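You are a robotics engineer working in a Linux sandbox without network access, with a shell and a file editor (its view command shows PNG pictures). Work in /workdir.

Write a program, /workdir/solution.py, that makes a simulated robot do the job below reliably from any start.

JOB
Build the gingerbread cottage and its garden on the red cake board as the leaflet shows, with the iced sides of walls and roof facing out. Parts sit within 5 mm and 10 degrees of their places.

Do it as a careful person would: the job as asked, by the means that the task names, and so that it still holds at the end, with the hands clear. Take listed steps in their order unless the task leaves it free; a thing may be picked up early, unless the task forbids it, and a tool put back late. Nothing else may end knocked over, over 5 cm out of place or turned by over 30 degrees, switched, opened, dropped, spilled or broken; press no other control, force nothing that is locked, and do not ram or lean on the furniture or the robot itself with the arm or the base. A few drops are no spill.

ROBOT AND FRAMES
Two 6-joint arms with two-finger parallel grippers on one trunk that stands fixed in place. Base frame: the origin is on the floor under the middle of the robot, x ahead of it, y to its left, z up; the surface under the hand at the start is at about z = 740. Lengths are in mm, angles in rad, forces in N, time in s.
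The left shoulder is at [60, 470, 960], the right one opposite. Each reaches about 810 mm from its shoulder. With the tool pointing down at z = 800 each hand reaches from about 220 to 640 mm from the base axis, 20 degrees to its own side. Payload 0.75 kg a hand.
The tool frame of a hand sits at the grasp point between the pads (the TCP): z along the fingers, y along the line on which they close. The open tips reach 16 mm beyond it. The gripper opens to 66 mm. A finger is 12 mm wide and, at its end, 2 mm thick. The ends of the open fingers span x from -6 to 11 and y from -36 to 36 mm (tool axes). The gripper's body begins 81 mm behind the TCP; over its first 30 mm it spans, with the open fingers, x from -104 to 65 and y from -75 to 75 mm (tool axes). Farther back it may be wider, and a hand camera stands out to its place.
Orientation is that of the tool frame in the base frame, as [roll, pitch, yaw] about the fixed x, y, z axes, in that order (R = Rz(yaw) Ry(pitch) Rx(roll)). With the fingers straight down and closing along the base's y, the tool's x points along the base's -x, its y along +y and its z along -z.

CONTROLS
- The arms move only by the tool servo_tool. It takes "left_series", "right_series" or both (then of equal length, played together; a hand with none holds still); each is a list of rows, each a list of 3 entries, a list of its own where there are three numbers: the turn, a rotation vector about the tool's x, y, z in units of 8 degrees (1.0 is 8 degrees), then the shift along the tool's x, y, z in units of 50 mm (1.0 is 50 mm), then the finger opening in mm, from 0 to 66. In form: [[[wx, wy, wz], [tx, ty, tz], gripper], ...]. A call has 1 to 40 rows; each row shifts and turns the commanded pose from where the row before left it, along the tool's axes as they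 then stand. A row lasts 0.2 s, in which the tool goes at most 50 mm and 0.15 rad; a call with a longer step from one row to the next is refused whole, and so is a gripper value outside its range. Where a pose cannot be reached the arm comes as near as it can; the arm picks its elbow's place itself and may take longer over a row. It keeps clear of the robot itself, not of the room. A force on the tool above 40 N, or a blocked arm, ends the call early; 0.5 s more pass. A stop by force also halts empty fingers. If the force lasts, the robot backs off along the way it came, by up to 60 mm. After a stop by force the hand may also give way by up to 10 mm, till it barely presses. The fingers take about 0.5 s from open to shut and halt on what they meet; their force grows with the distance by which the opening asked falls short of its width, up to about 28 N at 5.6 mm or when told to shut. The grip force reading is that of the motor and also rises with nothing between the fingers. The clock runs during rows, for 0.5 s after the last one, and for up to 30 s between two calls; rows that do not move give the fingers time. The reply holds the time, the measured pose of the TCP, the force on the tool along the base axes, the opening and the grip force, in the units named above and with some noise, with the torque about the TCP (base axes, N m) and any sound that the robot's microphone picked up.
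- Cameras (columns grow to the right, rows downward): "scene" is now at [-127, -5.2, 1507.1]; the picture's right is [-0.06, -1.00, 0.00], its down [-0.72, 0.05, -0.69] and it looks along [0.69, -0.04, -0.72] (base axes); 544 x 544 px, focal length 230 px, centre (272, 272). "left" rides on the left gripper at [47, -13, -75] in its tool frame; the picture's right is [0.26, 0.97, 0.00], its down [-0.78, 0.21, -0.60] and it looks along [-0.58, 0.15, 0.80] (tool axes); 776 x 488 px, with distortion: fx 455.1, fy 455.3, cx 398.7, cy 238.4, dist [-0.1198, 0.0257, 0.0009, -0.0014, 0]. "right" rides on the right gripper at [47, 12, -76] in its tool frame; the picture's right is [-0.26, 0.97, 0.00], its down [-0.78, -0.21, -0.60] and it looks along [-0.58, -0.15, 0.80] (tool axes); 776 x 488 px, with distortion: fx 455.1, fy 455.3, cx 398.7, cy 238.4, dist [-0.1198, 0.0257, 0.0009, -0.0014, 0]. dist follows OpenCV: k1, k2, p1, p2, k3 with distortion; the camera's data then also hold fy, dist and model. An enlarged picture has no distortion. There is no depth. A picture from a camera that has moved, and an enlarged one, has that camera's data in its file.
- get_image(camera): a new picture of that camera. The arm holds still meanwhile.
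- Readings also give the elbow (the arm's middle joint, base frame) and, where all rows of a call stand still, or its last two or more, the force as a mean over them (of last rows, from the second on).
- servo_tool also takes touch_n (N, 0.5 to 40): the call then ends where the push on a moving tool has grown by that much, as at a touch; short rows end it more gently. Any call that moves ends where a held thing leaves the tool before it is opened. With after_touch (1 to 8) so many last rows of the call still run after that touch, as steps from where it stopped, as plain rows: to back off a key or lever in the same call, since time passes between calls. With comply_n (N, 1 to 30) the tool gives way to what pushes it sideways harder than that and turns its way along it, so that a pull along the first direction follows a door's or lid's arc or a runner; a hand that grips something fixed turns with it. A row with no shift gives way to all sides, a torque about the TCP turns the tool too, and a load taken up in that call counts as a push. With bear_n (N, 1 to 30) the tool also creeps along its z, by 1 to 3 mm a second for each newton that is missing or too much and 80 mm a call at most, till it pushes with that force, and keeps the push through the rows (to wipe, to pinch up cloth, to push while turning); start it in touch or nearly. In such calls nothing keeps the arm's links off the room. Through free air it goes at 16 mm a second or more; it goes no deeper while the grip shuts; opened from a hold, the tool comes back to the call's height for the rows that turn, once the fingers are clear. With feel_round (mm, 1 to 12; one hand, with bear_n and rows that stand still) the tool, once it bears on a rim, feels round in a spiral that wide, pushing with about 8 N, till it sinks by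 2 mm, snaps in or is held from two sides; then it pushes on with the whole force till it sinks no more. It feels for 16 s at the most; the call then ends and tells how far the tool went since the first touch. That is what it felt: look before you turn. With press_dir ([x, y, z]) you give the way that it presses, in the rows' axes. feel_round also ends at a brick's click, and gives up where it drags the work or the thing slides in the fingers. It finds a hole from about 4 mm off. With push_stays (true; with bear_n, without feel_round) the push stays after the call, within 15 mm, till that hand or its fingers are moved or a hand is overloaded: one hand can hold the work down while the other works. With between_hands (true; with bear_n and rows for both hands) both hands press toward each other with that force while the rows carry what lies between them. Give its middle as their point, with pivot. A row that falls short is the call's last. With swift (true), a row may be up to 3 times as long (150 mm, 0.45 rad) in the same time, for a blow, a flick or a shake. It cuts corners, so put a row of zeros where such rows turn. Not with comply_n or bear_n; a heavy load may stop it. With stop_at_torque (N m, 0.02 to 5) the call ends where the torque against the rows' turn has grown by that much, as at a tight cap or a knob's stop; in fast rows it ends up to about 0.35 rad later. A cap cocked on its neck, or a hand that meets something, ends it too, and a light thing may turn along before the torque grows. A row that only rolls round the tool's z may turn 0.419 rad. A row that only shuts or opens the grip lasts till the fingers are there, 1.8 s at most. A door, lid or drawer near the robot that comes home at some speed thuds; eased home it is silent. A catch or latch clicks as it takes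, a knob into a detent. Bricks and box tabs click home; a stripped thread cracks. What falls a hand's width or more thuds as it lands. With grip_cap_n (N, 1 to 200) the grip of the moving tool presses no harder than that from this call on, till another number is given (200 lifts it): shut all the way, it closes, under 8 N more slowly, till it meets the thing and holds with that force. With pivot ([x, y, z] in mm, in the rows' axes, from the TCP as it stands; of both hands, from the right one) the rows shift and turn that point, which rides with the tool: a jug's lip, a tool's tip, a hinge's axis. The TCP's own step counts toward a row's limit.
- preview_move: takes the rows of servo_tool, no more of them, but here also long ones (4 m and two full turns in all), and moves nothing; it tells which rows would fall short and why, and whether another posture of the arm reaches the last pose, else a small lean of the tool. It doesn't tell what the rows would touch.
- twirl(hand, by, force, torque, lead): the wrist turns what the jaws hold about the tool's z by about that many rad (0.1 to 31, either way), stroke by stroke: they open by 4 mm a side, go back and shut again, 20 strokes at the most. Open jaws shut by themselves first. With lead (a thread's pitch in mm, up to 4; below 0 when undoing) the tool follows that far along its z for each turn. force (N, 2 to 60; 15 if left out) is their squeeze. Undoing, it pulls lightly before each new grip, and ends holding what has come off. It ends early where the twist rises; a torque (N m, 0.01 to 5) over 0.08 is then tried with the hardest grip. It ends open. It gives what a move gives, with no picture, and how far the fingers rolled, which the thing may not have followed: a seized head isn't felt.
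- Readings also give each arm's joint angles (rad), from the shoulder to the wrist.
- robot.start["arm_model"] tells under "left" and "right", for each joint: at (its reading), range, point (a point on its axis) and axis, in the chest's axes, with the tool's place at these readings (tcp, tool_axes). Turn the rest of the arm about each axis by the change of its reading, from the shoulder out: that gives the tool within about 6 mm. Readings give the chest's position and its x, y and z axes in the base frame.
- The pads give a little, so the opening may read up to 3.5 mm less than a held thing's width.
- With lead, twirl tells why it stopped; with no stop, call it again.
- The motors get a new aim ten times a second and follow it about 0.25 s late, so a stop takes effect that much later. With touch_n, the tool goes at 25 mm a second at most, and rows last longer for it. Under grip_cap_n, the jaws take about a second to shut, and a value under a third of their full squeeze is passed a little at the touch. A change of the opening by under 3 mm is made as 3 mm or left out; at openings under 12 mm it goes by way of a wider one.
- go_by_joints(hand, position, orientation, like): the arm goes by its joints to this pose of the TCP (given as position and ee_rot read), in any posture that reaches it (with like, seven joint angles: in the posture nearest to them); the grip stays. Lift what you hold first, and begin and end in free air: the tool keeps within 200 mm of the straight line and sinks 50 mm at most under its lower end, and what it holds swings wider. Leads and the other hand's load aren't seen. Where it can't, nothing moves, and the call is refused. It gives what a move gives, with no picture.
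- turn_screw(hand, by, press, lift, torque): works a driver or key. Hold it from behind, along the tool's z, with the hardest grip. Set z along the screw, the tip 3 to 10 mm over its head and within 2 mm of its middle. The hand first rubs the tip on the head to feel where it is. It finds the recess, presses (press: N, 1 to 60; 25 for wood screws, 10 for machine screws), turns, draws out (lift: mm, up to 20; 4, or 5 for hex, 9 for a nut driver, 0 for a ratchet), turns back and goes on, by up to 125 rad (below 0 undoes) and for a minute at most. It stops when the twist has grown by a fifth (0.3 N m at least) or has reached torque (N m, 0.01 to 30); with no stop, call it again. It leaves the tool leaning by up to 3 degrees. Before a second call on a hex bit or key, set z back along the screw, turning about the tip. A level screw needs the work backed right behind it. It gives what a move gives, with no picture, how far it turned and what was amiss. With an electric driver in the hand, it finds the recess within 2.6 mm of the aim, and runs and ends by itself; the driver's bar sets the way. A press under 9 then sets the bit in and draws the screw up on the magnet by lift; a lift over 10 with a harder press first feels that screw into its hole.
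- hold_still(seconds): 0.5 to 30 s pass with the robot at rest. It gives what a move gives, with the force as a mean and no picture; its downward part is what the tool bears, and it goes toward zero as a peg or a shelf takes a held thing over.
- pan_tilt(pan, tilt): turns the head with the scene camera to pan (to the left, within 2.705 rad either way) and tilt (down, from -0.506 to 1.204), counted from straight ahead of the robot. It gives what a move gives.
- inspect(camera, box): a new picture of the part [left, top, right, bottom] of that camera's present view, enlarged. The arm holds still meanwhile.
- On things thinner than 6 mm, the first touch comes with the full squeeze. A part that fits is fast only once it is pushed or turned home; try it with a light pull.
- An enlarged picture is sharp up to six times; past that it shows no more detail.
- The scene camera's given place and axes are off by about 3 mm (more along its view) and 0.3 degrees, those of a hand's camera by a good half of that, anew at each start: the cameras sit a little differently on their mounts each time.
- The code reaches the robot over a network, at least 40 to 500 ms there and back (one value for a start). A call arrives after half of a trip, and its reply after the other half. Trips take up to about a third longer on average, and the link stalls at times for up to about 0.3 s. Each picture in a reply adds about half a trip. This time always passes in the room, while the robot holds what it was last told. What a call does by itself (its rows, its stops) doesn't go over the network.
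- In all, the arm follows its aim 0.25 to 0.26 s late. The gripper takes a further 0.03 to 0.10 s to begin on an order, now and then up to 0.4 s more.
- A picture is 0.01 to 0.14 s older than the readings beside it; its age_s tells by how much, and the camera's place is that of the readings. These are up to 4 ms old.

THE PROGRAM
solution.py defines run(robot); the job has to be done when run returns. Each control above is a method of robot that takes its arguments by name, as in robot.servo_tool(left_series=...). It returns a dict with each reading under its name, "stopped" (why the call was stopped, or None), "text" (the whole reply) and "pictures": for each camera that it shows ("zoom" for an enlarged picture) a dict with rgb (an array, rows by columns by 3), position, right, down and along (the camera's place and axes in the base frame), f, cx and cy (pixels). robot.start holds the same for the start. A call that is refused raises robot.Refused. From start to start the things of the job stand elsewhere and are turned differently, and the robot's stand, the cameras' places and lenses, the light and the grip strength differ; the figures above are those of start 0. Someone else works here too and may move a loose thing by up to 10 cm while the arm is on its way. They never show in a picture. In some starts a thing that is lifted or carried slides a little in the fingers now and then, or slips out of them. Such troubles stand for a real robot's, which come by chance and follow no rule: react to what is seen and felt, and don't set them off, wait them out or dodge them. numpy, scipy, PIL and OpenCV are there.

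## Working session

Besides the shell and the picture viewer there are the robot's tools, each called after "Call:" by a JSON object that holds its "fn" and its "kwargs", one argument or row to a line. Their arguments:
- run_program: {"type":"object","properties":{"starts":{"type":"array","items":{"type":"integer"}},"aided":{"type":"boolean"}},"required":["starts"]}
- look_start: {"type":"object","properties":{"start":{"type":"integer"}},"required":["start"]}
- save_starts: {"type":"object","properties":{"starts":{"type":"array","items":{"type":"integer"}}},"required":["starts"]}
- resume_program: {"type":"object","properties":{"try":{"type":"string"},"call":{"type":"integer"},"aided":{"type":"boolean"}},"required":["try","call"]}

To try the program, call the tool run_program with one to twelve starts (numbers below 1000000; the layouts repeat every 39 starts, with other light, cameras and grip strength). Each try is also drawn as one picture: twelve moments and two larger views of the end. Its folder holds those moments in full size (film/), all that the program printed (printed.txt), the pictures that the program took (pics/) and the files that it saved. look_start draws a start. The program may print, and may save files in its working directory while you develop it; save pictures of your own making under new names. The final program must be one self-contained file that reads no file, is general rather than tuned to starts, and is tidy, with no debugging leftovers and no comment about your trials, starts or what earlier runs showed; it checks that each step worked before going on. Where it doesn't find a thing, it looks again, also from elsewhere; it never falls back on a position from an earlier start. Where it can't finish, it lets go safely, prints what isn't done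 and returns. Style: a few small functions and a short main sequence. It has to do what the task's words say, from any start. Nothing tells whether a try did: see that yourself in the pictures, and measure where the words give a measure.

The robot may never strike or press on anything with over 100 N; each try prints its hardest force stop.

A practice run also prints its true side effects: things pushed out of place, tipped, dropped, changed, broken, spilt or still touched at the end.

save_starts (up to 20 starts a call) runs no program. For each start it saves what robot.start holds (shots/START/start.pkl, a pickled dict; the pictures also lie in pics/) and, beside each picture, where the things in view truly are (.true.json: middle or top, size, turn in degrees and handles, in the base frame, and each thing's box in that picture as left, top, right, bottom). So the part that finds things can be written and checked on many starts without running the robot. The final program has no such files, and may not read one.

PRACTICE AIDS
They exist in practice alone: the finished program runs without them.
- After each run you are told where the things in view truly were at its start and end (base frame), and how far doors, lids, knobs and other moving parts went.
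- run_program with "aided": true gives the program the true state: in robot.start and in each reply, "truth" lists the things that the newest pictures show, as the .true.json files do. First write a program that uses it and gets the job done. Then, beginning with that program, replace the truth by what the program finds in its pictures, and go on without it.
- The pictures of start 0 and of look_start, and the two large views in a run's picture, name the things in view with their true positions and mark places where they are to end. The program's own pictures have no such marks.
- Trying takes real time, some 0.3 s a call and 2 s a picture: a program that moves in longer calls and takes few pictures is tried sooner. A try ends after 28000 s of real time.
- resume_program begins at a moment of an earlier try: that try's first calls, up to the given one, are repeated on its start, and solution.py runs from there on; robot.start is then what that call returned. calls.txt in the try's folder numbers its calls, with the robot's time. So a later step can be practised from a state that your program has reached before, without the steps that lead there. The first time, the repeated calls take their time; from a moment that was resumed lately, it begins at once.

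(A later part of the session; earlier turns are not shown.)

```bash
cd /workdir; cat src/f_bench.py
```

```text
# ---------------------------------------------------------------- the table and what is on it

SIGHT = 105


def plates(table):
    """The cake board, the rack and the tray, each with the rings or the holder by which it can be drawn."""
    board, rack, tray = board_shape(), rack_shape(), tray_shape()
    return [Part(name, shape, grasps, Site(table, np.eye(4), 0), leeway=2 * ON_TABLE) for name, shape, grasps in (
        ('board', board, handles([RING_PLACES[2] @ shift(y=-30)], 42)),
        ('rack', rack, handles(RACK_SLOTS[:2], 18)),
        ('tray', tray, handles([TRAY_RINGS[1] @ shift(y=25)], 33)))]


def batch(name, shape, grasping, sites, holders=(), edges=(), spares=(), **more):
    """Parts of one kind, one for each site. Those without a holder to start in have to be found."""
    grasps = grasping(shape, *edges)
    parts = [Part(name, shape, grasps, site, [*spares, *holders], **more) for site in sites]
    for part, holder in zip(parts, holders):
        part.parent, part.local = holder.parent, holder.local
    return parts


def sites(plate, places, stroke=0, **more):
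    return [Site(plate, place, stroke, **more) for place in places]


def cottage(board, rack):
    """The parts of the cottage, in the leaflet's order."""
    sides, ends = HOUSE @ turn(Z, [180, 0]), HOUSE @ turn(Z, [-90, 90]) @ shift(y=-45)
    slopes = sides @ shift(z=PEAK) @ turn(X, SLOPE - 90) @ shift(y=-3, z=-91.7)
    slots = [Site(rack, place, depth) for place, depth in zip(RACK_SLOTS, RACK_DEPTHS)]
    walls = batch('side wall', wall_shape(), cookie_grasps, sites(board, sides @ shift(y=-45), 9), slots[:2],
                  edges=(56.8, (42, 50, 58), 16.3, 3.5))
    front, back = sites(board, ends, 66, bearers=walls)
    edges = (56.8, (10, 17, 24), 16.3, 3.5)
    gables = (batch('door gable', gable_shape(True), cookie_grasps, [front], slots[4:5], edges)
              + batch('window gable', gable_shape(False), cookie_grasps, [back], slots[5:], edges))
    door = batch('door', door_shape(), cookie_grasps, sites(board, [DOOR_PLACE], 11.5), sites(rack, [RACK_DOOR], 12.8),
                 edges=(0, (10, 22), 24, 14), spares=sites(board, FENCE_PLACES, 11.5), alike=2)
    roofs = batch('roof panel', roof_shape(), cookie_grasps, sites(board, slopes, 10, way_out=-Y, bearers=gables),
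                  slots[2:4], edges=(57.3, [47.7], 15.5, 4.5))
    ridge = sites(board, [HOUSE @ shift(z=PEAK - 4.8) @ ACROSS], 12, bearers=roofs)
    chimney = batch('chimney', chimney_shape(), chimney_grasps, ridge, sites(rack, [RACK_CHIMNEY], 6), alike=2)
    return walls + gables + door + roofs + chimney


def garden(board, tray):
    """The parts of the garden, in the leaflet's order."""
    slots, beds = sites(board, FENCE_PLACES, 11.5), sites(board, RING_PLACES, 5.5, play=0.8)
    cones, rings = sites(tray, TRAY_CONES, 16.3, play=0.7), sites(tray, TRAY_RINGS, 4.2, play=0.8)
    headings = turn(Z, np.arange(0, 360, 30))
    lollipop_rests = headings @ shift(20, 0, 10.4) @ turn(Y, 81) @ shift(z=-52.5)
    gumdrop_rests = [shift(), *headings @ shift(z=8.6) @ turn(Y, 92) @ shift(z=-10)]
    return (batch('tree', tree_shape(), cookie_grasps, sites(board, TREE_PLACES, 12), sites(tray, TRAY_TREES[::-1], 12.5),
                  edges=(0, [8], 18, 14), spares=slots, alike=2)
            + batch('lollipop', lollipop_shape(), lollipop_grasps, sites(board, LOLLIPOP_PLACES, 16.3, play=0.7),
                    spares=cones, rests=lollipop_rests, alike=18)
            + batch('fence', fence_shape(), cookie_grasps, slots, sites(tray, TRAY_FENCES[::-1], 12.5),
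                    edges=(0, (10, 20), 54, 11), spares=slots, alike=2)
            + batch('purple gumdrop', gumdrop_shape(PURPLE), gumdrop_grasps, beds[:2], spares=rings,
                    rests=gumdrop_rests, alike=18)
            + batch('yellow gumdrop', gumdrop_shape(YELLOW), gumdrop_grasps, beds[2:], spares=rings,
                    rests=gumdrop_rests, alike=18))


class Bench:
    """The robot and its model of the table."""

    def __init__(self, robot):
        self.troubles = Setback, robot.Refused
        self.hands = left, right = Hand(robot, 'left'), Hand(robot, 'right')
        left.other, right.other = right, left
        self.eye = Camera(robot, 'scene', None, camera_pose(robot.start['pictures']['scene']))
        self.table = Body('table')
        self.board, self.rack, self.tray = self.plates = plates(self.table)
        self.fixtures = [Body('trunk', Shape(box(60, 180, -600, 600, 825, 835, DARK), 12), sharp=False),
                         Body('leaflet', leaflet_shape(), sharp=False)]
        self.parts = cottage(self.board, self.rack) + garden(self.board, self.tray)

    def bodies(self, *left_out):
        """All that has been found, but for these bodies."""
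        arms = [piece for hand in self.hands if hand not in left_out for piece in hand.pieces()]
        things = [thing for thing in self.plates + self.parts if thing.parent and self.holder(thing) not in left_out]
        return arms + [thing for thing in things if thing not in left_out] + self.fixtures

    def holder(self, part):
        return next((hand for hand in self.hands if hand.load is part), None)

    def is_free(self, site):
        resting = [part for part in self.parts if part.parent and not self.holder(part)]
        return all(norm((part.centre - site.pose[:3, 3])[:2]) > 25 for part in resting)

    def clearings(self, part, obstacles):
        """Sites on the barest spot of the tray, one for each pose in which a part can rest there."""
        spots = level(list(itertools.product(range(-110, 111, 10), range(-90, 91, 10))), 0)
        tall = obstacles.tree.data[obstacles.tree.data[:, 2] > TABLE + PLATE + 6]
        rooms, _ = cKDTree(tall[:, :2]).query(apply(self.tray.pose, spots)[:, :2])
        spot = spots[rooms.clip(max=part.shape.radius + 25).argmax()]
        return [Site(self.tray, shift(*spot) @ rest, 0, rest[2, :3], play=4) for rest in part.rests]

    def plan(self, part, site, least=2.5):
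        """The best way to get a part to a site, or else to a stopover on the way there."""
        hand, obstacles = self.holder(part), Obstacles(self.bodies(part, *self.hands))
        planner = Planner(part, self.hands, obstacles, self.board.centre * (1, 0.5, 1) + (-65, 0, 50), least)
        leg = partial(planner.from_hold, hand) if hand else partial(planner.from_rest, planner.starts(part.pose, way_out(part)))
        stops = [*filter(self.is_free, part.stopovers), *self.clearings(part, obstacles)]
        plan, end = leg(site), site
        total = plan.cost
        for stop in stops:
            if total > DETOUR + (1 if part.is_round else 4) and (first := leg(stop)).cost < total:
                cost = first.cost + planner.onward(stop, site, stops)
                if cost < total:
                    plan, end, total = first, stop, cost
        if np.isfinite(total):
            return plan, end
        if least < 0:
            raise Setback(f'no way to bring the {part.name} to its place')
        return self.plan(part, site, least - 1)

    def handle(self, plate, goal):
        """The best hold by which to slide a plate to a goal."""
        obstacles, grasps = Obstacles(self.bodies(plate, *self.hands)), plate.grasps
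        costs = [access(hand, plate.pose[None], grasps, LIFT * Z, obstacles, 2.5)[0] + hand.strain(goal @ grasps.tools)
                 for hand in self.hands]
        plan = cheapest(map(grasps.plan, self.hands, costs))
        if not np.isfinite(plan.cost):
            raise Setback(f'no hold on the {plate.name}')
        return plan.hold

    def travel(self, hand, tool, attempts=3):
        goal = hand.angles_for(tool)
        try:
            if abs(goal - hand.angles).max() > 0.06:
                hand.follow(route(hand, goal, Obstacles(self.bodies(hand))), pace=38)
        except Shortfall:
            if attempts == 1:
                raise
            self.travel(hand, tool, attempts - 1)

    def park(self, *hands):
        for hand in hands:
            self.travel(hand, frame(-Z, -X, SHOULDER[hand.side] + (240, 0, 50)))

    def find_plate(self, plate):
        view = self.eye.snap(plate.centre, 200)
        if careful_fit([view], self.bodies(), {plate: 10 * ON_TABLE}, plate).support(plate) < LIKELY:
            raise Setback(f'the {plate.name} is not to be seen')
        return view

    def survey(self):
        """Finds the board by its colour and the two plates beside it, and lines up the head's camera."""
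        self.park(*self.hands)
        view = self.eye.snap((480, 0, TABLE), 450)
        spots = view.spots(patches(colour_map(view, self.fixtures[:1], RED))[0], view.depths(self.fixtures[:1]) - 14)
        middle = np.append((spots.min(0) + spots.max(0))[:2] / 2, TABLE + PLATE)
        for plate, side in zip(self.plates, (0, 1, -1)):
            plate.put(shift(*middle + side * 287 * Y - abs(side) * 10 * X), self.table)
        self.fixtures[1].local = shift(*middle)
        views = [self.find_plate(plate) for plate in self.plates]
        Fit(views, self.bodies(), {self.eye: (3, 3, 5, 0.3, 0.3, 0.3)} | dict.fromkeys(self.plates, 3 * ON_TABLE), rough=())
        for plate in self.plates:
            plate.site.local = plate.local

    def calibrate(self, hand):
        """Finds an arm's bias and how its camera sits."""
        self.travel(hand, frame(-Z, -X, SHOULDER[hand.side] * (0, 0.4, 1) + (self.board.centre[0] - 150) * X))
        views = [self.eye.snap(hand.fingers[0].centre, SIGHT), hand.camera.snap(hand.pose[:3, 3], SIGHT)]
        for doubt in (3, 1):
            careful_fit(views, self.bodies(), {hand: doubt * BIAS_SIGMA, hand.camera: (1.5, 1.5, 1.5, 0.05, 0.05, 0.05)},
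                        hand.fingers[0])
        self.park(hand)

    def snaps(self, body, hands):
        radius = max(body.shape.radius, SIGHT)
        return [camera.snap(body.centre, radius) for camera in [self.eye] + [hand.camera for hand in hands]]

    def look(self, part, hands, leeway=None):
        """Fits the hands, the part and what lies round it to new pictures. Tells the part's support."""
        holder, free = self.holder(part), {hand: hand.doubt * BIAS_SIGMA for hand in hands}
        if not holder:
            free[part] = part.leeway if leeway is None else leeway
        elif part.is_round:
            free[holder.pinch] = (2, 0.3, 2) + (3 * holder.doubt,) * 3
        else:
            holder.level_load()
            free[holder.pinch] = (2, 0.3, 2, 0.5, 3, 0.5)
        near = {body: np.repeat([0.4, 0.6], 3) for body in part.site.bearers if norm(body.centre - part.centre) < 150}
        near |= {plate: 0.5 * ON_TABLE for plate in self.plates if 0 < norm(plate.centre - part.centre) < 190}
        fit = careful_fit(self.snaps(part, hands), self.bodies(), free, part, near)
        for hand in hands:
            hand.doubt = 0.3
        return fit.support(part)

    def viewpoint(self, hand, part, clear_of=()):
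        """The pose of a free hand in which its camera adds most to what the head sees of a part."""
        centre, obstacles = part.centre, Obstacles([*self.bodies(hand), *clear_of])
        ways = RANDOM.normal(size=(6000, 3))
        ways[:, 2] = abs(ways[:, 2]) + 0.4
        eyes = centre + unit(ways) * RANDOM.uniform(240, 420, (6000, 1))
        tools = frame(centre - eyes, RANDOM.normal(size=eyes.shape), eyes) @ inv(hand.camera.local)
        strains = hand.strain(tools)
        tools = tools[np.argsort(strains + RANDOM.random(6000))[:min(np.isfinite(strains).sum(), 80)]]
        points, margins = hand.hull(tools, np.full(len(tools), WIDE_OPEN))
        tools = tools[obstacles.room(points[:, ::4], margins[::4], 45) >= 45][:20]
        free, blurs = {part: np.full(6, 3.0), hand: BIAS_SIGMA}, []
        for tool in tools:
            hand.show(joints_for(hand.side, tool), WIDE_OPEN)
            views = [camera.foresee(centre, SIGHT) for camera in (self.eye, hand.camera)]
            rates = np.concatenate([Outline(view, self.bodies(), 4).rates(free) for view in views])
            blurs.append(np.diag(inv(rates.T @ rates + np.eye(12)))[:6].sum())
        hand.show(hand.angles, hand.opening)
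        return tools[np.argmin(blurs)] if blurs else None

    def watch(self, part, foreseen=None):
        """Brings a free hand's camera to bear on a part, as it will be with its holder in the foreseen pose.

        Gives the hands that see it.
        """
        holder, clear_of = self.holder(part), []
        hand = holder.other if holder else min(self.hands, key=lambda hand: norm(SHOULDER[hand.side] - part.centre))
        if foreseen is not None:
            clear_of = [Body(piece.name, piece.shape, None, piece.pose) for piece in holder.pieces()]
            holder.show(holder.angles_for(foreseen), holder.opening)
        tool = self.viewpoint(hand, part, clear_of)
        hand.other.show(hand.other.angles, hand.other.opening)
        if tool is not None:
            if not holder:
                self.park(hand.other)
            hand.grip(WIDE_OPEN)
            self.travel(hand, tool)
        return [hand] * (tool is not None) + [holder] * bool(holder)

    def views_of_table(self):
        """Pictures of the whole table, from the head first and then from the hands."""
        self.park(*self.hands)
        yield self.eye.snap(self.board.site.pose[:3, 3], 450)
        for plate in self.plates:
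            for hand in self.watch(plate):
                self.look(plate, [hand])
                yield hand.camera.snap(plate.centre, 300)

    def sightings(self, part, view):
        """Spots on the table where a view shows a part's colour that the model doesn't account for."""
        depths = view.depths(self.bodies(part)) - 0.6 * part.shape.radius
        found = [view.spots(patch, depths).mean(0) for patch in patches(colour_map(view, self.bodies(part), part.shape.colour))]
        return [spot for spot in found if (abs(spot - self.board.site.pose[:3, 3] + 45 * X) < (235, 550, 130)).all()][:3]

    def lies_on(self, plate, points, margin=-3):
        return (abs(apply(inv(plate.pose), points)[..., :2]) < plate.shape.edges.max((0, 1))[:2] + margin).all(-1)

    def clearance(self, part):
        """How far a part is over what lies under it; below zero where it would sink in."""
        floor = TABLE + PLATE * np.any([self.lies_on(plate, part.points) for plate in self.plates], 0)
        return (part.points[:, 2] - floor).min()

    def steadiness(self, part):
        """Favours resting poses that lie low."""
        height = apply(part.pose, part.shape.heart)[2] - TABLE - min(self.clearance(part), 0)
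        return 1 if self.holder(part) else np.exp(-height / 16)

    def recognise(self, part, views, spot, former):
        """Gives a part the pose near a spot that suits the views best, and tells its support."""
        heart, pivot = shift(*part.shape.heart), Body('pivot')
        silhouette = Silhouette(views, self.bodies(part), part.shape)
        found, starts, fits = silhouette.guesses(spot), [former @ heart], []
        for guess in [frame(Z, found[0, :3, 0], found[0, :3, 3]), *found]:
            distances, degrees = gap(guess @ part.turns[:, None], np.array(starts))
            if len(starts) < 30 and ((distances > 8) | (degrees > 22)).all():
                starts.append(guess)
        part.parent, part.local = pivot, inv(heart)
        hands = {view.camera.parent: 0.3 * BIAS_SIGMA for view in views[1:]}
        before = snapshot(hands)
        for pivot.local in starts:
            restore(before)
            fit = Fit(views, self.bodies(), {pivot: (2, 2, 2, 6, 6, 6)}, hands, rough=(8, 4)[part.is_round:])
            merit = max(fit.evidence(part), 0.1) * silhouette.cover(pivot.local[None], 0.7)[0] * self.steadiness(part)
            fits.append((merit * (1 if fits else 1.2), fit))
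        best = max(fits, key=lambda pair: pair[0])[1]
        restore(best.state)
        return best.support(part)

    def identify(self, part, spot):
        """Looks at a spot from two sides, and tells whether the part is there."""
        holder, where, parent = self.holder(part), part.pose, part.parent
        if norm(part.centre - spot) > 30:
            part.put(shift(*spot - part.shape.middle), self.table)
        try:
            hands = self.watch(part)
            views = self.snaps(part, hands)
            careful_fit(views, self.bodies(part), {hand: hand.doubt * BIAS_SIGMA for hand in hands}, self.board)
            if self.recognise(part, views, spot, where) < (DOUBTFUL if holder else LIKELY):
                return False
            bases = [plate for plate in self.plates if self.lies_on(plate, apply(part.pose, part.shape.heart))]
            fall = self.clearance(part) if abs(self.clearance(part)) < 3.5 and not holder else 0
            where, parent = shift(z=-fall) @ part.pose, holder.pinch if holder else (bases + [self.table])[0]
            return True
        finally:
            part.put(where, parent)

    def confirms(self, part):
        """Whether a new look bears out where a part is. The farther that moves it, the clearer it has to be."""
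        holder, before, points = self.holder(part), snapshot([part]), part.points
        support = self.look(part, [holder] if holder else [])
        if support > min(LIKELY + 0.15 * part.is_round + (0 if holder else part.strayed(points) / 40), 0.7):
            return True
        restore(before)

    def find(self, part, closely=False):
        """Makes sure of where a part is: where it was thought to be, or else anywhere on the table."""
        holder, is_quick = self.holder(part), part.parent and not closely
        if is_quick and self.confirms(part):
            return
        if part.parent and not holder:
            self.park(*self.hands)
            for plate in self.plates:
                self.find_plate(plate)
        if part.parent and (is_quick and self.confirms(part) or self.identify(part, part.centre)):
            return
        if not holder:
            part.parent = None
            for view in self.views_of_table():
                if any(self.identify(part, spot) for spot in self.sightings(part, view)):
                    return
        raise Setback(f'the {part.name} is not to be found')
```

```bash
cd /workdir; cat src/e_plan.py
```

```text
# ---------------------------------------------------------------- parts and their grasps

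Hold = namedtuple('Hold', 'hand tool width opening')
Plan = namedtuple('Plan', 'cost hold meeting taker', defaults=(None, None, None))
STANDOFF, LIFT, HOVER = 55, 45, 30
DETOUR = 3
ON_TABLE = np.array([1, 1, 0.01, 0.01, 0.01, 0.35])
RESTING, JUST_LET_GO = np.array([1.5, 1.5, 0.25, 2, 2, 2]), np.array([1.5, 1.5, 2, 4, 4, 2])


class Grasps(namedtuple('Grasps', 'tools widths openings flaws')):
    """Tool poses in a part's frame, with the part's width there, the opening to come with, and a cost."""

    def hold(self, hand, k):
        return Hold(hand, self.tools[k], self.widths[k], self.openings[k])

    def plan(self, hand, costs):
        return Plan(costs.min(), self.hold(hand, costs.argmin()))


def alike_grasps(tools, width, gape, flaws):
    return Grasps(tools, *np.broadcast_arrays(width, width + gape, flaws + np.zeros(len(tools))))


def joined(*grasps):
    return Grasps(*map(np.concatenate, zip(*grasps)))


def pinches(shape, spots, closing, width, flaws=0.0, rolls=(0,), gape=16):
    """Pinches at these spots of a part, from all sides."""
    leans = turn(closing, np.arange(0, 360, 15))[:, None] @ frame(-Z, np.cross(Z, closing)) @ turn(Z, rolls)
    leans = leans.reshape(-1, 4, 4) @ shift(*-PAD)
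    tools = np.concatenate([shift(*spot) @ leans for spot in spots])
    flaws = np.repeat(flaws + norm(np.array(spots) - shape.middle, axis=1) / 80, len(leans))
    x, y, z = abs(apply(inv(tools), thinned(shape.cloud, 4)) - PAD + 90 * Z).transpose(2, 0, 1)
    between = (x < 38 - z / 3) & (z < 96)
    fits = np.where(between, (z > 62) & (y < width / 2 + 1.2), z > 26).all(1)
    return alike_grasps(tools[fits], width, gape, flaws[fits])


def edge_pinches(x, heights, width, gape):
    """Pinches across the edges of a cookie, for when it lies flat."""
    tools = [turn(Z, side) @ shift(across, 2.3 - 5 * np.sin(np.radians(abs(lean))), z) @ turn(X, lean)
             @ frame(Y, up * Z) @ shift(-PAD[0], 0, -16)
             for side, across, z, lean, up in itertools.product((0, 180), {x, -x}, heights, range(-30, 31, 15), (1, -1))]
    return alike_grasps(np.array(tools), width, gape, 5)


def cookie_grasps(shape, *edges):
    spots, inset = insets([loop[:, ::2] for loop in shape.faces[0][0]], 1)
    rings = [thinned(spots[abs(inset - depth) < 0.6], 3 + shape.radius / 5) for depth in (5, 9, 14, 20)]
    return joined(edge_pinches(*edges), *[pinches(shape, np.insert(ring, 1, 0, 1), Y, 6, flaw, rolls=(0, 180))
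                                          for ring, flaw in zip(rings, (1.2, 0.5, 0.15, 0)) if len(ring)])


def chimney_grasps(shape):
    spots = np.array([(0, 0, 20), (0, 0, 25), (6, 0, 24), (-6, 0, 24)])
    return joined(pinches(shape, spots, Y, 25), pinches(shape, spots[:, [1, 0, 2]], X, 31))


def lollipop_grasps(shape):
    ball = [pinches(shape, [52.5 * Z], unit(Y + slant * Z), 21, abs(slant), gape=gape)
            for slant, gape in ((0, 16), (0, 7), (0.4, 12), (-0.4, 12))]
    return joined(*ball, pinches(shape, [24 * Z, 33 * Z], Y, 5, 0.5, gape=11))


def gumdrop_grasps(shape):
    spots, flaws = np.outer([5, 9, 11.5, 14], Z), np.array([0.4, 0, 0.1, 0.6])
    end_on = shift(z=10) @ frame(X, Y) @ turn(Z, [0, 180]) @ shift(*-PAD)
    return joined(pinches(shape, spots, Y, 17.5, flaws), pinches(shape, spots, Y, 17.5, flaws + 0.6, gape=7),
                  alike_grasps(end_on, 20, 14, 1.5))


def handles(places, width):
    """Pinches from above on what stands at these places of a plate."""
    leans = turn(Y, [-20, -10, 0, 10, 20])[:, None] @ turn(Z, [0, 180])
    leans = shift(z=5) @ leans.reshape(-1, 4, 4) @ frame(-Z, X) @ shift(*-PAD)
    tools = np.concatenate([place @ leans for place in places])
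    return alike_grasps(tools, width, 16, 10 * (1 + tools[:, 2, 2]))


class Site(Body):
    """Where a part can be put: the length, direction and play of the way in, and the parts that bear it there."""

    def __init__(self, plate, local, stroke, way_out=Z, play=1.3, bearers=()):
        super().__init__('site', None, plate, local)
        self.stroke, self.way_out, self.play, self.bearers = stroke, way_out, play, bearers

    def seat(self, height=0):
        """The part's pose at this height over its seat, which moves along with the bearers."""
        offsets = [body.centre - apply(body.site.pose, body.shape.middle) for body in self.bearers]
        return shift(*np.mean(offsets or [0 * Z], 0)) @ self.pose @ shift(*height * self.way_out)

    def exit(self):
        """The straight move that takes a part from its seat to well over it."""
        return self.pose[:3, :3] @ self.way_out * (self.stroke + HOVER)


class Part(Body):
    """A part with its site, holders and bare resting poses in which to grasp it anew, and the turns that leave it alike."""

    def __init__(self, name, shape, grasps, site, stopovers=(), rests=(), alike=1, leeway=RESTING):
        super().__init__(name, shape)
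        self.grasps, self.site, self.stopovers, self.rests, self.leeway = grasps, site, stopovers, rests, leeway
        self.turns, self.is_round = turn(Z, np.arange(alike) * 360 / alike), alike > 2

    def hinges(self):
        return pose(self.pose[:3, :3].T, self.shape.middle)


# ---------------------------------------------------------------- planning

class Obstacles:
    def __init__(self, bodies):
        self.tree = cKDTree(np.concatenate([body.points for body in bodies]), 32, balanced_tree=False)

    def room(self, points, margins, most=12):
        """The least room, up to the most that matters, that sets of points have beyond their margins."""
        distances = self.tree.query(points, eps=0.1, distance_upper_bound=most + np.max(margins))[0]
        return (np.minimum(distances, points[..., 2] - TABLE) - margins).min(-1).clip(max=most)


def crowding(room, least):
    return np.where(room > least, 1.5 * (1 - room / 12) ** 2, np.inf)


def access(hand, poses, grasps, way_out, obstacles, least):
    """For each pose of a part and each grasp, the cost of getting the fingers there and of taking the way out."""
    tools = shift(*3 * unit(way_out)) @ poses[:, None] @ grasps.tools
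    costs = np.max([hand.strain(t) for t in (tools, tools @ shift(z=-STANDOFF), shift(*way_out) @ tools)], 0)
    rooms = np.full((2,) + costs.shape, 12.0)
    stations = [(0, tools, grasps.widths), (0, tools, grasps.openings),
                (1, tools @ shift(z=-25), grasps.openings), (1, shift(*20 * unit(way_out)) @ tools, grasps.widths)]
    for share in (slice(0, 24), slice(24, None, 9), slice(25, None, 2)):
        for k, station, openings in stations:
            live = np.nonzero(np.isfinite(costs) & (rooms.min(0) > least))
            room = obstacles.room(*hand.hull(station[live], openings[live[1]], share))
            rooms[k][live] = np.minimum(rooms[k][live], room)
    return costs + crowding(rooms, least).mean(0) + grasps.flaws


def favoured(costs, count):
    """Draws indices, those with low costs most often."""
    odds = np.exp((costs.min() - costs) / 0.5)
    return RANDOM.choice(len(costs), count, p=odds / odds.sum())


def cheapest(plans):
    return min(plans, key=lambda plan: plan.cost)


def way_out(part):
    """The straight move that frees a part from where it is."""
    return part.site.exit() if norm((part.pose - part.site.pose)[:3, 3]) < part.site.stroke + 5 else LIFT * Z


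class Planner:
    """Finds the holds by which a part gets to a site. Cookies may change hands on the way; sweets are too small."""

    def __init__(self, part, hands, obstacles, meeting, least):
        self.part, self.hands, self.obstacles, self.meeting, self.least = part, hands, obstacles, meeting, least
        self.at = cache(lambda site: self.starts(site.seat(), site.exit()))

    def starts(self, where, way_out):
        """Each hand's grasps of the part in a pose, each from its best side and with the cost of holding it so."""
        grasps, turns = self.part.grasps, self.part.turns
        costs = {hand: access(hand, where @ turns, grasps, way_out, self.obstacles, self.least) for hand in self.hands}
        return {hand: grasps._replace(tools=turns[cost.argmin(0)] @ grasps.tools, flaws=cost.min(0))
                for hand, cost in costs.items()}

    def from_rest(self, starts, site):
        return self.best(site, [(hand, grasps, grasps.flaws + self.at(site)[hand].flaws) for hand, grasps in starts.items()])

    def from_hold(self, hand, site):
        """A plan from a hand's present hold. Where it has no hand-over, its tool is turned to suit the seat."""
        tool, width, turns = inv(self.part.pose) @ hand.pose, hand.hold.width, self.part.turns
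        start = alike_grasps(tool[None], width, hand.hold.opening - width, 0)
        costs = access(hand, site.seat() @ turns, start, site.exit(), self.obstacles, self.least - 1.3)
        return self.best(site, [(hand, start._replace(tools=turns[costs.argmin()] @ start.tools), costs.min(0))])

    def onward(self, stop, site, stops):
        """The cost from a stopover to a site, for sweets perhaps by way of one more."""
        def cost(here, there):
            return DETOUR + self.from_rest(self.at(here), there).cost

        return min([cost(stop, site)] + [cost(stop, via) + cost(via, site) for via in stops if self.part.is_round])

    def best(self, site, options):
        plans = [starts.plan(hand, direct) for hand, starts, direct in options]
        for count, (hand, starts, _) in itertools.product((1, 2), options):
            if cheapest(plans).cost > DETOUR * count + starts.flaws.min() + 1 and not self.part.is_round:
                plans.append(self.relay(hand, starts, site, count))
        return cheapest(plans)

    def relay(self, hand, starts, site, count, tries=2500):
        """The best of many random chains of holds with this many hand-overs."""
        grasps, hands, best = self.part.grasps, [hand, hand.other, hand][:count + 1], Plan(np.inf)
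        stages = [starts] + [grasps] * (count - 1) + [self.at(site)[hands[-1]]]
        if not all(np.isfinite(stage.flaws).any() for stage in stages):
            return best
        for k, stage in enumerate(stages):
            picks = favoured(stage.flaws, tries)
            stages[k] = Grasps(*(column[picks] for column in stage))
            stages[k].tools[:] = RANDOM.choice(self.part.turns if k else [np.eye(4)], tries) @ stages[k].tools
        meetings, strains = zip(*[self.meet(hands[k], inv(stages[k].tools) @ stages[k + 1].tools) for k in range(count)])
        costs = DETOUR * count + sum(strains) + sum(stage.flaws for stage in stages)
        for n in np.argsort(costs)[:700]:
            if costs[n] + 0.3 >= best.cost:
                break
            holds = [stage.hold(hand, n) for stage, hand in zip(stages, hands)]
            cost = costs[n] + sum(self.closeness(meetings[k][n], *holds[k:k + 2]) for k in range(count))
            best = cheapest([best, Plan(cost, holds[0], meetings[0][n], holds[1])])
        return best

    def meet(self, giver, offsets):
        """For each offset from the giving to the taking tool, an easy and low pose of the giver, and its cost."""
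        places = self.meeting + RANDOM.uniform((-30, -60, 0), (40, 60, 120), (4000, 3)) + self.part.shape.radius * Z
        pool = pose(Rotation.random(len(places), RANDOM).as_matrix(), places)
        own = giver.strain(pool) + (pool[:, 2, 2] + 0.4).clip(0) + (places[:, 2] - places[:, 2].min()) / 150
        choices = favoured(own, (len(offsets), 30))
        takers = pool[choices] @ offsets[:, None]
        strain = np.maximum(giver.other.strain(takers), giver.other.strain(takers @ shift(z=-STANDOFF)))
        strain += own[choices] + (takers[..., 2, 2] + 0.4).clip(0) + 3 * (offsets[:, None, 2, 2] - 0.2).clip(0)
        return pool[choices[np.arange(len(offsets)), strain.argmin(1)]], strain.min(1)

    def closeness(self, meeting, giver, taker):
        """The cost of two grippers' nearness to each other and to other things, as the one comes and the other goes."""
        where, backing = meeting @ inv(giver.tool), straight(shift(), shift(z=-STANDOFF), 3)
        given, margins = giver.hand.hull(meeting @ backing, (giver.width + giver.opening) / 2)
        taken, _ = taker.hand.hull(where @ taker.tool @ backing, (taker.width + taker.opening) / 2)
        room = self.obstacles.room(apply(where, self.part.shape.cloud[::5]), 12)
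        for hold, still, moving in ((giver, given[0], taken), (taker, taken[0], given)):
            if room > 4:
                solid = np.vstack([still, apply(where @ hold.tool, hold.hand.shape.cloud)])
                distances, _ = cKDTree(solid, balanced_tree=False).query(moving, distance_upper_bound=30)
                room = min(room, (distances - margins).min())
        is_clear = room > 4 and self.obstacles.room(np.stack([given[0], taken[0]]), margins + 15).min() > 0
        return crowding(room, 4) if is_clear else np.inf


def sweep(corners):
    """Closely spaced joint angles along a path through these corners."""
    levers = np.array([600, 600, 450, 250, 250, 150])
    return np.concatenate([np.linspace(a, b, int(norm((b - a) * levers) / 15) + 2)[1:]
                           for a, b in zip(corners, corners[1:])])


def route(hand, goal, obstacles):
    """A path to these true joint angles that keeps the gripper, the forearm and the load clear."""
    points, margins = hand.hull(np.eye(4), hand.opening)
    if hand.load:
        load = apply(inv(hand.pose) @ hand.load.pose, thinned(hand.load.shape.cloud, 7))
        points, margins = np.vstack([points, load]), np.append(margins, np.full(len(load), 2))
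    bone = np.outer(np.linspace(0, FOREARM, 9), Z)
    margins = np.append(margins, np.full(len(bone), 30))

    def room(angles, among=obstacles):
        _, fore, tool = links(hand.side, angles)
        return among.room(np.vstack([apply(tool, points), apply(fore, bone)]), margins, 26)

    def escape(angles):
        """Short steps away from the other hand, till there is room."""
        trials = joints_for(hand.side, pose(position=15 * unit(RANDOM.normal(size=(40, 3)))) @ tool_pose(hand.side, angles))
        best = max([angles, *trials[np.isfinite(trials).all(1)]], key=lambda trial: room(trial, other_hand))
        return [angles] + (escape(best) if min(room(best, other_hand) - 1, 20) > room(angles, other_hand) else [])

    start, at_start, at_goal = hand.angles, room(hand.angles), room(goal)
    other_hand = Obstacles(hand.other.pieces())
    ends = escape(start), escape(goal)
    for attempt in range(400):
        leaving, coming = ends if attempt % 2 == 0 or attempt < 60 else ([start], [goal])
        lifts = RANDOM.uniform(0, min(0.05 * attempt, 0.7), (2, 1)) * np.eye(6)[1]
        vias = [leaving[-1], coming[-1]] - lifts + RANDOM.normal(size=(2, 6)) * (attempt > 12) * RANDOM.uniform(0, 0.3)
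        path = sweep([*leaving, *vias.clip(np.minimum(LOWEST, goal), np.maximum(HIGHEST, goal)), *coming[::-1]])
        steps = np.arange(len(path))
        need = np.minimum(at_start - 4 + 2 * steps, at_goal - 4 + 2 * steps[::-1]).clip(max=25 - attempt / 30)
        if all(room(path[k]) >= need[k] for k in RANDOM.permutation(steps)):
            return path
    raise Setback(f'no free way for the {hand.side} arm')
```

```bash
cd /workdir; cat src/c_vision.py
```

```text
# ---------------------------------------------------------------- the model and its pictures

SURE, LIKELY, DOUBTFUL = 0.52, 0.45, 0.23


class Body:
    """A thing in the model; local is its pose in its parent's frame."""

    def __init__(self, name, shape=None, parent=None, local=np.eye(4), sharp=True):
        self.name, self.shape, self.parent, self.local, self.sharp = name, shape, parent, local, sharp

    @property
    def pose(self):
        return self.parent.pose @ self.local if self.parent else self.local

    @property
    def centre(self):
        return apply(self.pose, self.shape.middle)

    @property
    def points(self):
        return apply(self.pose, self.shape.cloud)

    def strayed(self, points):
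        """How far the body has gone from where it had these points."""
        return norm(self.points - points, axis=1).mean()

    def put(self, where, parent):
        self.parent, self.local = parent, inv(parent.pose) @ where if parent else where

    def rides_on(self, other):
        return self is other or (self.parent is not None and self.parent.rides_on(other))

    def hinges(self):
        """The frame in which the body is shifted and turned to suit the pictures, within its own."""
        return np.eye(4)

    def twists(self):
        """The body's six freedoms in its own frame, as rows of (shift, turn)."""
        *axes, pivot = self.hinges()[:3].T
        return np.block([[np.array(axes), np.zeros((3, 3))], [np.radians(np.cross(pivot, axes)), np.radians(axes)]])

    def nudge(self, step):
        hinges = self.hinges()
        self.local = self.local @ hinges @ pose(Rotation.from_rotvec(np.radians(step[3:])).as_matrix(), step[:3]) @ inv(hinges)


def tones(rgb):
    """Brightness and two hues, on a log scale so that their steps ignore the light."""
    mix = np.array([[1, 1, 1], [3, -3, 0], [0, 3, -3]], np.float32) / 3
    return cv2.GaussianBlur(cv2.transform(np.log(rgb + np.float32(25)), mix), (0, 0), 0.9)


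def near_clipped(edges, face, near=5.0):
    """Cuts the faces' edges at a plane just ahead of the camera."""
    behind = edges[:, :, 2] < near
    cut = behind[:, 0] != behind[:, 1]
    a, b = edges[cut, 0], edges[cut, 1]
    crossings = a + (b - a) * ((near - a[:, 2]) / (b[:, 2] - a[:, 2]))[:, None]
    stubs = np.stack([np.where(behind[cut, :1], b, a), crossings], 1)
    whole = ~behind.any(1)
    return (np.concatenate([edges[whole], stubs, crossings.reshape(-1, 2, 3)]),
            np.concatenate([face[whole], face[cut], face[cut][::2]]))


def runs(starts, counts):
    """For ranges of integers: which range each member belongs to, and the members."""
    which = np.repeat(np.arange(len(counts)), counts)
    return which, np.arange(len(which)) + (starts - np.cumsum(counts) + counts)[which]


def rasterise(corners, face, planes, width, height):
    """The nearest face at each pixel, as nearness * 2 ** 16 + its number + 1."""
    (u0, v0), (u1, v1) = corners.transpose(1, 2, 0)
    top, bottom = np.ceil(np.sort([v0, v1], 0) - 0.5).clip(0, height).astype(int)
    edge, row = runs(top, bottom - top)
    column = np.ceil(u0[edge] + (row + 0.5 - v0[edge]) * (u1 - u0)[edge] / (v1 - v0)[edge] - 0.5)
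    crossings = np.sort((face[edge] * height + row) * (width + 1) + column.clip(0, width).astype(int))
    line, first = np.divmod(crossings[::2], width + 1)
    span, column = runs(first, crossings[1::2] - crossings[::2])
    face, row = np.divmod(line, height)
    a, b, c = planes[face].T * 1e9
    nearness = (a[span] * column + (a / 2 + b * (row + 0.5) + c)[span]).astype(int)
    keys = np.zeros(height * width, int)
    np.maximum.at(keys, (row * width)[span] + column, (nearness << 16) + (face + 1)[span])
    return keys.reshape(height, width)


class View:
    """A picture together with the body of the camera that took it."""

    def __init__(self, camera, picture):
        self.camera, self.rgb = camera, picture['rgb']
        self.focal, self.centre = picture['f'], np.array([picture['cx'], picture['cy']])
        self.size = np.array(self.rgb.shape[1::-1]) // 8 * 8
        self.rgb = self.rgb[:self.size[1], :self.size[0]]

    def pixels(self, points):
        local = apply(inv(self.camera.pose), points)
        return local[..., :2] / local[..., 2:] * self.focal + self.centre

    def rays(self, pixels):
        """Directions to these pixels, one unit long along the camera's axis."""
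        slopes = (np.asarray(pixels, float) - self.centre) / self.focal
        return np.concatenate([slopes, np.ones_like(slopes[..., :1])], -1) @ self.camera.pose[:3, :3].T

    def spots(self, pixels, depths):
        return self.camera.pose[:3, 3] + self.rays(pixels + 0.5) * depths[pixels[..., 1], pixels[..., 0], None]

    def may_show(self, body):
        corners = self.rays([(0, 0), (self.size[0], 0), self.size, (0, self.size[1])])
        walls = unit(np.cross(corners, np.roll(corners, -1, 0)))
        return (walls @ (body.centre - self.camera.pose[:3, 3])).min() > -body.shape.radius

    def render(self, bodies, scale):
        """The model as this camera sees it: depth keys, and each face's colour and owner."""
        seen_from = inv(self.camera.pose)
        edges, faces, planes, colours, owners = [], [], [], [[WOOD]], [-1]
        for number, body in enumerate(bodies):
            shape, world = body.shape, body.pose
            local = seen_from @ world
            normals = shape.normals @ local[:3, :3].T
            offsets = (normals * apply(local, shape.anchors)).sum(1)
            front = (offsets < -1e-3)[shape.face]
            edges.append(apply(local, shape.edges[front]))
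            faces.append(shape.face[front] + len(owners) - 1)
            planes.append(normals / np.minimum(offsets, -1e-3)[:, None])
            colours.append(shape.colours * (1 - p('shade', 0.3) * (shape.colour != DARK) * (1 - shape.normals @ world[2, :3]))[:, None])
            owners += [number] * len(normals)
        edges, faces = near_clipped(np.concatenate(edges), np.concatenate(faces))
        focal, (cx, cy) = self.focal / scale, self.centre / scale
        planes = np.concatenate(planes) @ np.array([[1, 0, -cx], [0, 1, -cy], [0, 0, focal]]) / focal
        keys = rasterise(edges[..., :2] / edges[..., 2:] * focal + (cx, cy), faces, planes, *self.size // scale)
        return keys, np.concatenate(colours).astype(np.float32), np.array(owners)

    def depths(self, bodies):
        """At each pixel, how far along the camera's axis the model or else the table lies."""
        falls = -self.rays(np.indices(self.size).T + 0.5)[..., 2].clip(max=-0.01)
        return np.minimum(1e9 / (self.render(bodies, 1)[0] >> 16).clip(1), (self.camera.pose[2, 3] - TABLE) / falls)


def camera_pose(picture):
    return frame(picture['along'], np.array(picture['right']), picture['position'])


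class Camera(Body):
    """Takes enlarged pictures of a ball of space."""

    def __init__(self, robot, name, parent, local):
        super().__init__(name, None, parent, local)
        self.robot, self.whole = robot, View(self, robot.start['pictures'][name])

    def box(self, centre, radius):
        depth = max(apply(inv(self.pose), centre)[2], 1)
        size, half = self.whole.size, max(radius * self.whole.focal / depth, 20)
        half = np.minimum(half * size / size[1], size / 2)
        middle = self.whole.pixels(centre).clip(half, size - half)
        return np.concatenate([middle - half, middle + half])

    def snap(self, centre, radius):
        reply = self.robot.inspect(camera=self.name, box=self.box(centre, radius).tolist())
        return View(self, reply['pictures']['zoom'])

    def foresee(self, centre, radius):
        """The view that snap would give, without its picture."""
        box = self.box(centre, radius)
        zoom = self.whole.size[0] / (box[2] - box[0])
        cx, cy = (self.whole.centre - box[:2]) * zoom
        return View(self, {'rgb': self.whole.rgb, 'f': self.whole.focal * zoom, 'cx': cx, 'cy': cy})


class Outline:
    """Points on the model's visible edges in one view, to be matched with its picture."""

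    def __init__(self, view, bodies, scale, most=260):
        bodies = [body for body in bodies if view.may_show(body)] or bodies
        keys, colours, owners = view.render(bodies, scale // 2)
        size = tuple(view.size // scale)
        drawn = cv2.resize(colours[keys & 0xFFFF], size, interpolation=cv2.INTER_AREA)
        self.drawn = tones(drawn)
        self.real = tones(cv2.resize(view.rgb, size, interpolation=cv2.INTER_AREA))
        nearest = cv2.dilate(keys.astype(float), np.ones((5, 5)))[::2, ::2].astype(int)
        owner = owners[nearest & 0xFFFF]
        cues = np.float32([body.shape.cues for body in bodies])[owner][:, :, None]
        slopes = np.stack(np.gradient(self.drawn, axis=(1, 0)), 2) * cues
        on_edge = (slopes ** 2).sum((2, 3)) > 0.05 ** 2
        on_edge &= cv2.morphologyEx((keys & 0xFFFF).astype(np.uint16), cv2.MORPH_GRADIENT,
                                    np.ones((2, 2)))[1::2, 1::2] > 0
        on_edge &= np.array([body.sharp for body in bodies] + [False])[owner]
        on_edge[:4], on_edge[-4:], on_edge[:, :4], on_edge[:, -4:] = False, False, False, False
        rows, columns = np.nonzero(on_edge)
        crowd = np.bincount(owner[rows, columns], minlength=1)[owner[rows, columns]]
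        keep = RANDOM.random(len(rows)) * crowd < most * np.sqrt(crowd / most).clip(1)
        rows, columns = rows[keep], columns[keep]
        self.view, self.bodies, self.scale, self.owner = view, bodies, scale, owner[rows, columns]
        self.spots = np.column_stack([columns, rows]).astype(np.float32)
        self.slopes, self.cues = slopes[rows, columns], cues[rows, columns]
        self.normals = np.linalg.eigh(self.slopes @ self.slopes.swapaxes(1, 2))[1][..., 1]
        self.depths = 1e9 / (nearest[rows, columns] >> 16)

    def flow(self, free):
        """How far each point moves in the picture for one sigma of each freedom."""
        camera = self.view.camera.pose
        rays = self.view.rays((self.spots + 0.5) * self.scale)
        points, slopes = camera[:3, 3] + rays * self.depths[:, None], rays @ camera[:3, :2]
        columns = []
        for node, sigma in free.items():
            rides = np.array([body.rides_on(node) for body in self.bodies], float)[self.owner]
            rides -= self.view.camera.rides_on(node)
            twists, at = node.twists() * np.array(sigma)[:, None], node.pose
            motion = twists[:, :3] + np.cross(twists[:, 3:], apply(inv(at), points)[:, None])
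            motion = motion @ (at[:3, :3].T @ camera[:3, :3]) * (rides / self.depths)[:, None, None]
            columns.append(motion[..., :2] - motion[..., 2:] * slopes[:, None])
        return np.concatenate(columns, 1) * self.view.focal / self.scale

    def rates(self, free):
        """The part of the flow that goes across the edges."""
        return np.einsum('nkd,nd->nk', self.flow(free), self.normals)

    def profiles(self, image, reach):
        line = self.spots[:, None] + np.arange(-reach, reach + 1, dtype=np.float32)[:, None] * self.normals[:, None]
        along = cv2.remap(image, line, None, cv2.INTER_LINEAR, borderMode=cv2.BORDER_REPLICATE)
        return np.diff(along, axis=1) * self.cues

    def likeness(self, reach):
        """For each point and each shift across its edge, the match from -1 to 1."""
        if not len(self.spots):
            return np.zeros((0, 2 * reach + 1))
        drawn = self.profiles(self.drawn, 3) * np.hanning(8)[1:-1, None]
        real = np.lib.stride_tricks.sliding_window_view(self.profiles(self.real, reach + 3), 6, 1)
        real = real * np.hanning(8)[1:-1]
        return (2 * np.einsum('nkc,nsck->ns', drawn, real)
                / ((drawn ** 2).sum((1, 2))[:, None] + (real ** 2).sum((2, 3)) + 0.002))

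    def scorer(self, flow):
        """A function that rates many trial steps by the edges that they bring into line."""
        flow = flow.astype(np.float32)
        moving = np.nonzero(abs(flow).max((1, 2)) > 0.02)[0]
        use = moving[::len(moving) // 250 + 1]
        real = np.stack(np.gradient(self.real, axis=(1, 0)), 2).reshape(*self.real.shape[:2], 6)
        real, drawn = np.pad(real, ((1, 1), (1, 1), (0, 0))), self.slopes[use].reshape(-1, 6)
        limit, power = np.array(real.shape[1::-1]) - 1, (drawn ** 2).sum(1) + 0.001
        cues = np.tile(self.cues[use, 0], 2)

        def score(steps):
            spots = self.spots[use] + np.tensordot(steps.astype(np.float32), flow[use], (1, 1)) + 1.5
            spots = spots.clip(0, limit).astype(int)
            found = real.reshape(-1, 6).take(spots[..., 1] * real.shape[1] + spots[..., 0], 0) * cues
            match = 2 * np.einsum('knc,nc->kn', found, drawn) / (np.einsum('knc,knc->kn', found, found) + power)
            return (match.clip(0) ** 2).sum(1) * len(moving) / max(len(use), 1)
        return score


def rough_step(outlines, free, offset):
    """Searches the freedoms of each body in turn, widely at first and then round the best trials."""
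    step = np.zeros(len(offset))
    flows = [outline.flow(free) for outline in outlines]
    for k in range(len(free)):
        own, scorers = slice(6 * k, 6 * k + 6), []
        for outline, flow in zip(outlines, flows):
            scorers.append(outline.scorer(flow[:, own]))
        best = np.zeros((1, 6))
        for width, count in ((1.2, 700), (0.4, 250), (0.2, 200), (0.1, 150), (0.05, 100)):
            trials = best[np.arange(count) % len(best)]
            trials = np.vstack([best, trials + width * RANDOM.normal(size=(count, 6))])
            merit = sum(score(trials) for score in scorers) - 0.5 * ((trials + offset[own]) ** 2).sum(1)
            best = trials[np.argsort(-merit)[:count // 30]]
        step[own] = best[0]
        for outline, flow in zip(outlines, flows):
            outline.spots = outline.spots + np.tensordot(flow[:, own], best[0], (1, 0)).astype(np.float32)
    return step


def fine_step(outlines, free, offset, reach):
    """Robust least squares on the edges' shifts. Gives the step and each point's match."""
    rates = np.concatenate([o.rates(free) for o in outlines])
    curves = np.concatenate([o.likeness(reach) for o in outlines])
    slack = np.concatenate([0.6 * o.view.focal / o.scale / o.depths for o in outlines])
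    shifts, rows, step = np.arange(-reach, reach + 1), np.arange(len(rates)), np.zeros(len(offset))
    for window in np.hypot.outer(np.geomspace(reach / 1.5, 0.7, 7), slack):
        expected = rates @ step
        peak = (curves - 0.15 * ((shifts[:, None] - expected) / (window + 1)).T ** 2)[:, 1:-1].argmax(1) + 1
        before, match, after = (curves[rows, peak + d] for d in (-1, 0, 1))
        found = shifts[peak] + ((after - before) / (2 * (2 * match - before - after).clip(0.02))).clip(-1, 1)
        match = match * np.exp(-0.5 * ((found - expected) / (1.3 * window)) ** 2)
        weights = (match - 0.3).clip(0) / (1 + slack ** 2 / 2)
        information = rates.T * weights @ rates + np.eye(len(step))
        step = np.linalg.solve(information, rates.T @ (weights * found) - offset)
    return step, match


class Fit:
    """Moves the free bodies, each within its six sigmas, till the model matches the views."""

    def __init__(self, views, bodies, sought, steady={}, rough=(8, 4)):
        self.views, self.free = views, sought | steady
        self.sigmas = np.concatenate(list(self.free.values()))
        self.offset = np.zeros(len(self.sigmas))
        for scale in rough:
            self.advance(rough_step([Outline(v, bodies, scale) for v in views], sought, self.offset))
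        for scale, reach in ((4, 5), (2, 5), (2, 3)):
            outlines = [Outline(v, bodies, scale) for v in views]
            step, self.matches = fine_step(outlines, self.free, self.offset, reach)
            self.advance(step)
        self.matched, self.state = self.matches > 0.55, snapshot(self.free)
        self.owners = np.concatenate([np.array(o.bodies)[o.owner] for o in outlines])
        self.sources = np.concatenate([[o.view] * len(o.owner) for o in outlines])

    def advance(self, step):
        self.offset += step
        for node, part in zip(self.free, (step * self.sigmas).reshape(-1, 6)):
            node.nudge(part)

    def support(self, body):
        """The share of a body's visible edges that the pictures bear out."""
        own = self.owners == body
        return self.matched[own].sum() / (own.sum() + 10)

    def evidence(self, body):
        return (self.matches[self.owners == body] - 0.5).sum()

    def agreement(self, *views):
        own = np.any([self.sources == view for view in views], 0)
        return (self.matched[own].sum() + 30) / (own.sum() + 50)

    def trust(self, body):
        return min([self.support(body)] + [self.agreement(view) for view in self.views])


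def snapshot(nodes):
    return {node: dict(vars(node)) for node in nodes}


def restore(state):
    for node, values in state.items():
        vars(node).update(values)
        node.nudge(np.zeros(6))


def careful_fit(views, bodies, sought, subject, steady={}):
    """Fits, and searches again more widely as long as the pictures don't bear the result out."""
    start, fits = snapshot(sought | steady), []
    for width in (1, 2, 3, 4):
        restore(start)
        fits.append(Fit(views, bodies, {node: width * np.array(sigma) for node, sigma in sought.items()}, steady))
        if fits[-1].trust(subject) > SURE:
            break
    best = max(fits, key=lambda fit: fit.trust(subject) + fit.agreement(*views) + 0.12 * (fit is fits[0]))
    restore(best.state)
    return best


def colour_map(view, bodies, colour):
    """For each pixel, from -1 to 1, how much better this colour explains it than the model or another colour does."""
    keys, colours, _ = view.render(bodies, 1)
    real, light = tones(view.rgb), view.rgb.mean(2, np.float32, keepdims=True)

    def misfit(paint):
        paint = np.float32(paint)
        return (real - tones(paint * light / paint.mean(-1, keepdims=True)))[..., 1:]

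    rivals = {WHITE, WOOD, PINK, PURPLE, YELLOW, RED} - {colour, RED if colour == CHERRY else colour}
    drawn, own, *others = [misfit(paint) for paint in (colours[keys & 0xFFFF], colour, *rivals)]
    own, *others = norm(np.array([own, drawn, *others]) - np.median(drawn, (0, 1)), axis=3)
    return ((np.min(others, 0) - own) / 0.06).clip(-1, 1)


def patches(image):
    """The pixels of each patch in a colour map, the largest patch first."""
    mask = cv2.morphologyEx(np.uint8(image > 0.3), cv2.MORPH_OPEN, np.ones((3, 3)))
    count, labels = cv2.connectedComponents(cv2.dilate(mask, np.ones((3, 3))))
    return sorted((np.argwhere(labels == k)[:, ::-1] for k in range(1, count)), key=len, reverse=True)


class Silhouette:
    """Rates poses of a shape's heart by how much of its main colour and of white it covers in the views."""

    def __init__(self, views, bodies, shape):
        points, face = shape.skin
        self.views, self.points, self.normals = views, points - shape.heart, shape.normals[face]
        self.scatter = 8 + shape.radius / 2
        self.white = (shape.colours[face] == WHITE).all(1).astype(int)
        self.maps = [np.stack([colour_map(view, bodies, colour) for colour in (shape.colour, WHITE)]) for view in views]
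        self.depths = [view.depths(bodies) for view in views]

    def cover(self, poses, rigour=1):
        """The rigour tells how much other colours count against a pose."""
        total = 0
        for view, maps, depths in zip(self.views, self.maps, self.depths):
            local = inv(view.camera.pose) @ poses
            points = apply(local, self.points)
            pixels = (points[..., :2] / points[..., 2:] * view.focal + view.centre).clip(0, view.size - 1).astype(int)
            columns, rows = np.moveaxis(pixels, 2, 0)
            facing = (-unit(local[:, None, :3, 3]) @ local[:, :3, :3] @ self.normals.T)[:, 0].clip(0)
            seen = points[..., 2] < depths[rows, columns] + 2
            total += (facing * seen * maps[self.white, rows, columns].clip(-rigour)).mean(1)
        return total

    def guesses(self, spot, count=160):
        """Poses near a spot that cover the colours well, the best first."""
        poses = pose(Rotation.random(20 * count, RANDOM).as_matrix(), spot + RANDOM.normal(size=(20 * count, 3)) * self.scatter)
        poses = poses[np.argsort(-self.cover(poses, 0))[:count]]
        for rigour, reach in ((0.1, 1), (0.4, 0.6), (0.7, 0.3)):
            merits = self.cover(poses, rigour)
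            for width in np.geomspace(reach, reach / 4, 50):
                steps = RANDOM.normal(size=(2, count, 3)) * width * RANDOM.random((2, count, 1))
                trials = poses @ pose(Rotation.from_rotvec(steps[0]).as_matrix(), 12 * steps[1])
                trials[merits < 0.5 * merits.max(), :3, 3] = poses[merits.argmax(), :3, 3]
                rivals = self.cover(trials, rigour)
                poses[rivals > merits], merits = trials[rivals > merits], np.maximum(merits, rivals)
        return poses[np.argsort(-merits)[:(merits > 0.75 * merits.max()).sum() + 1]]
```

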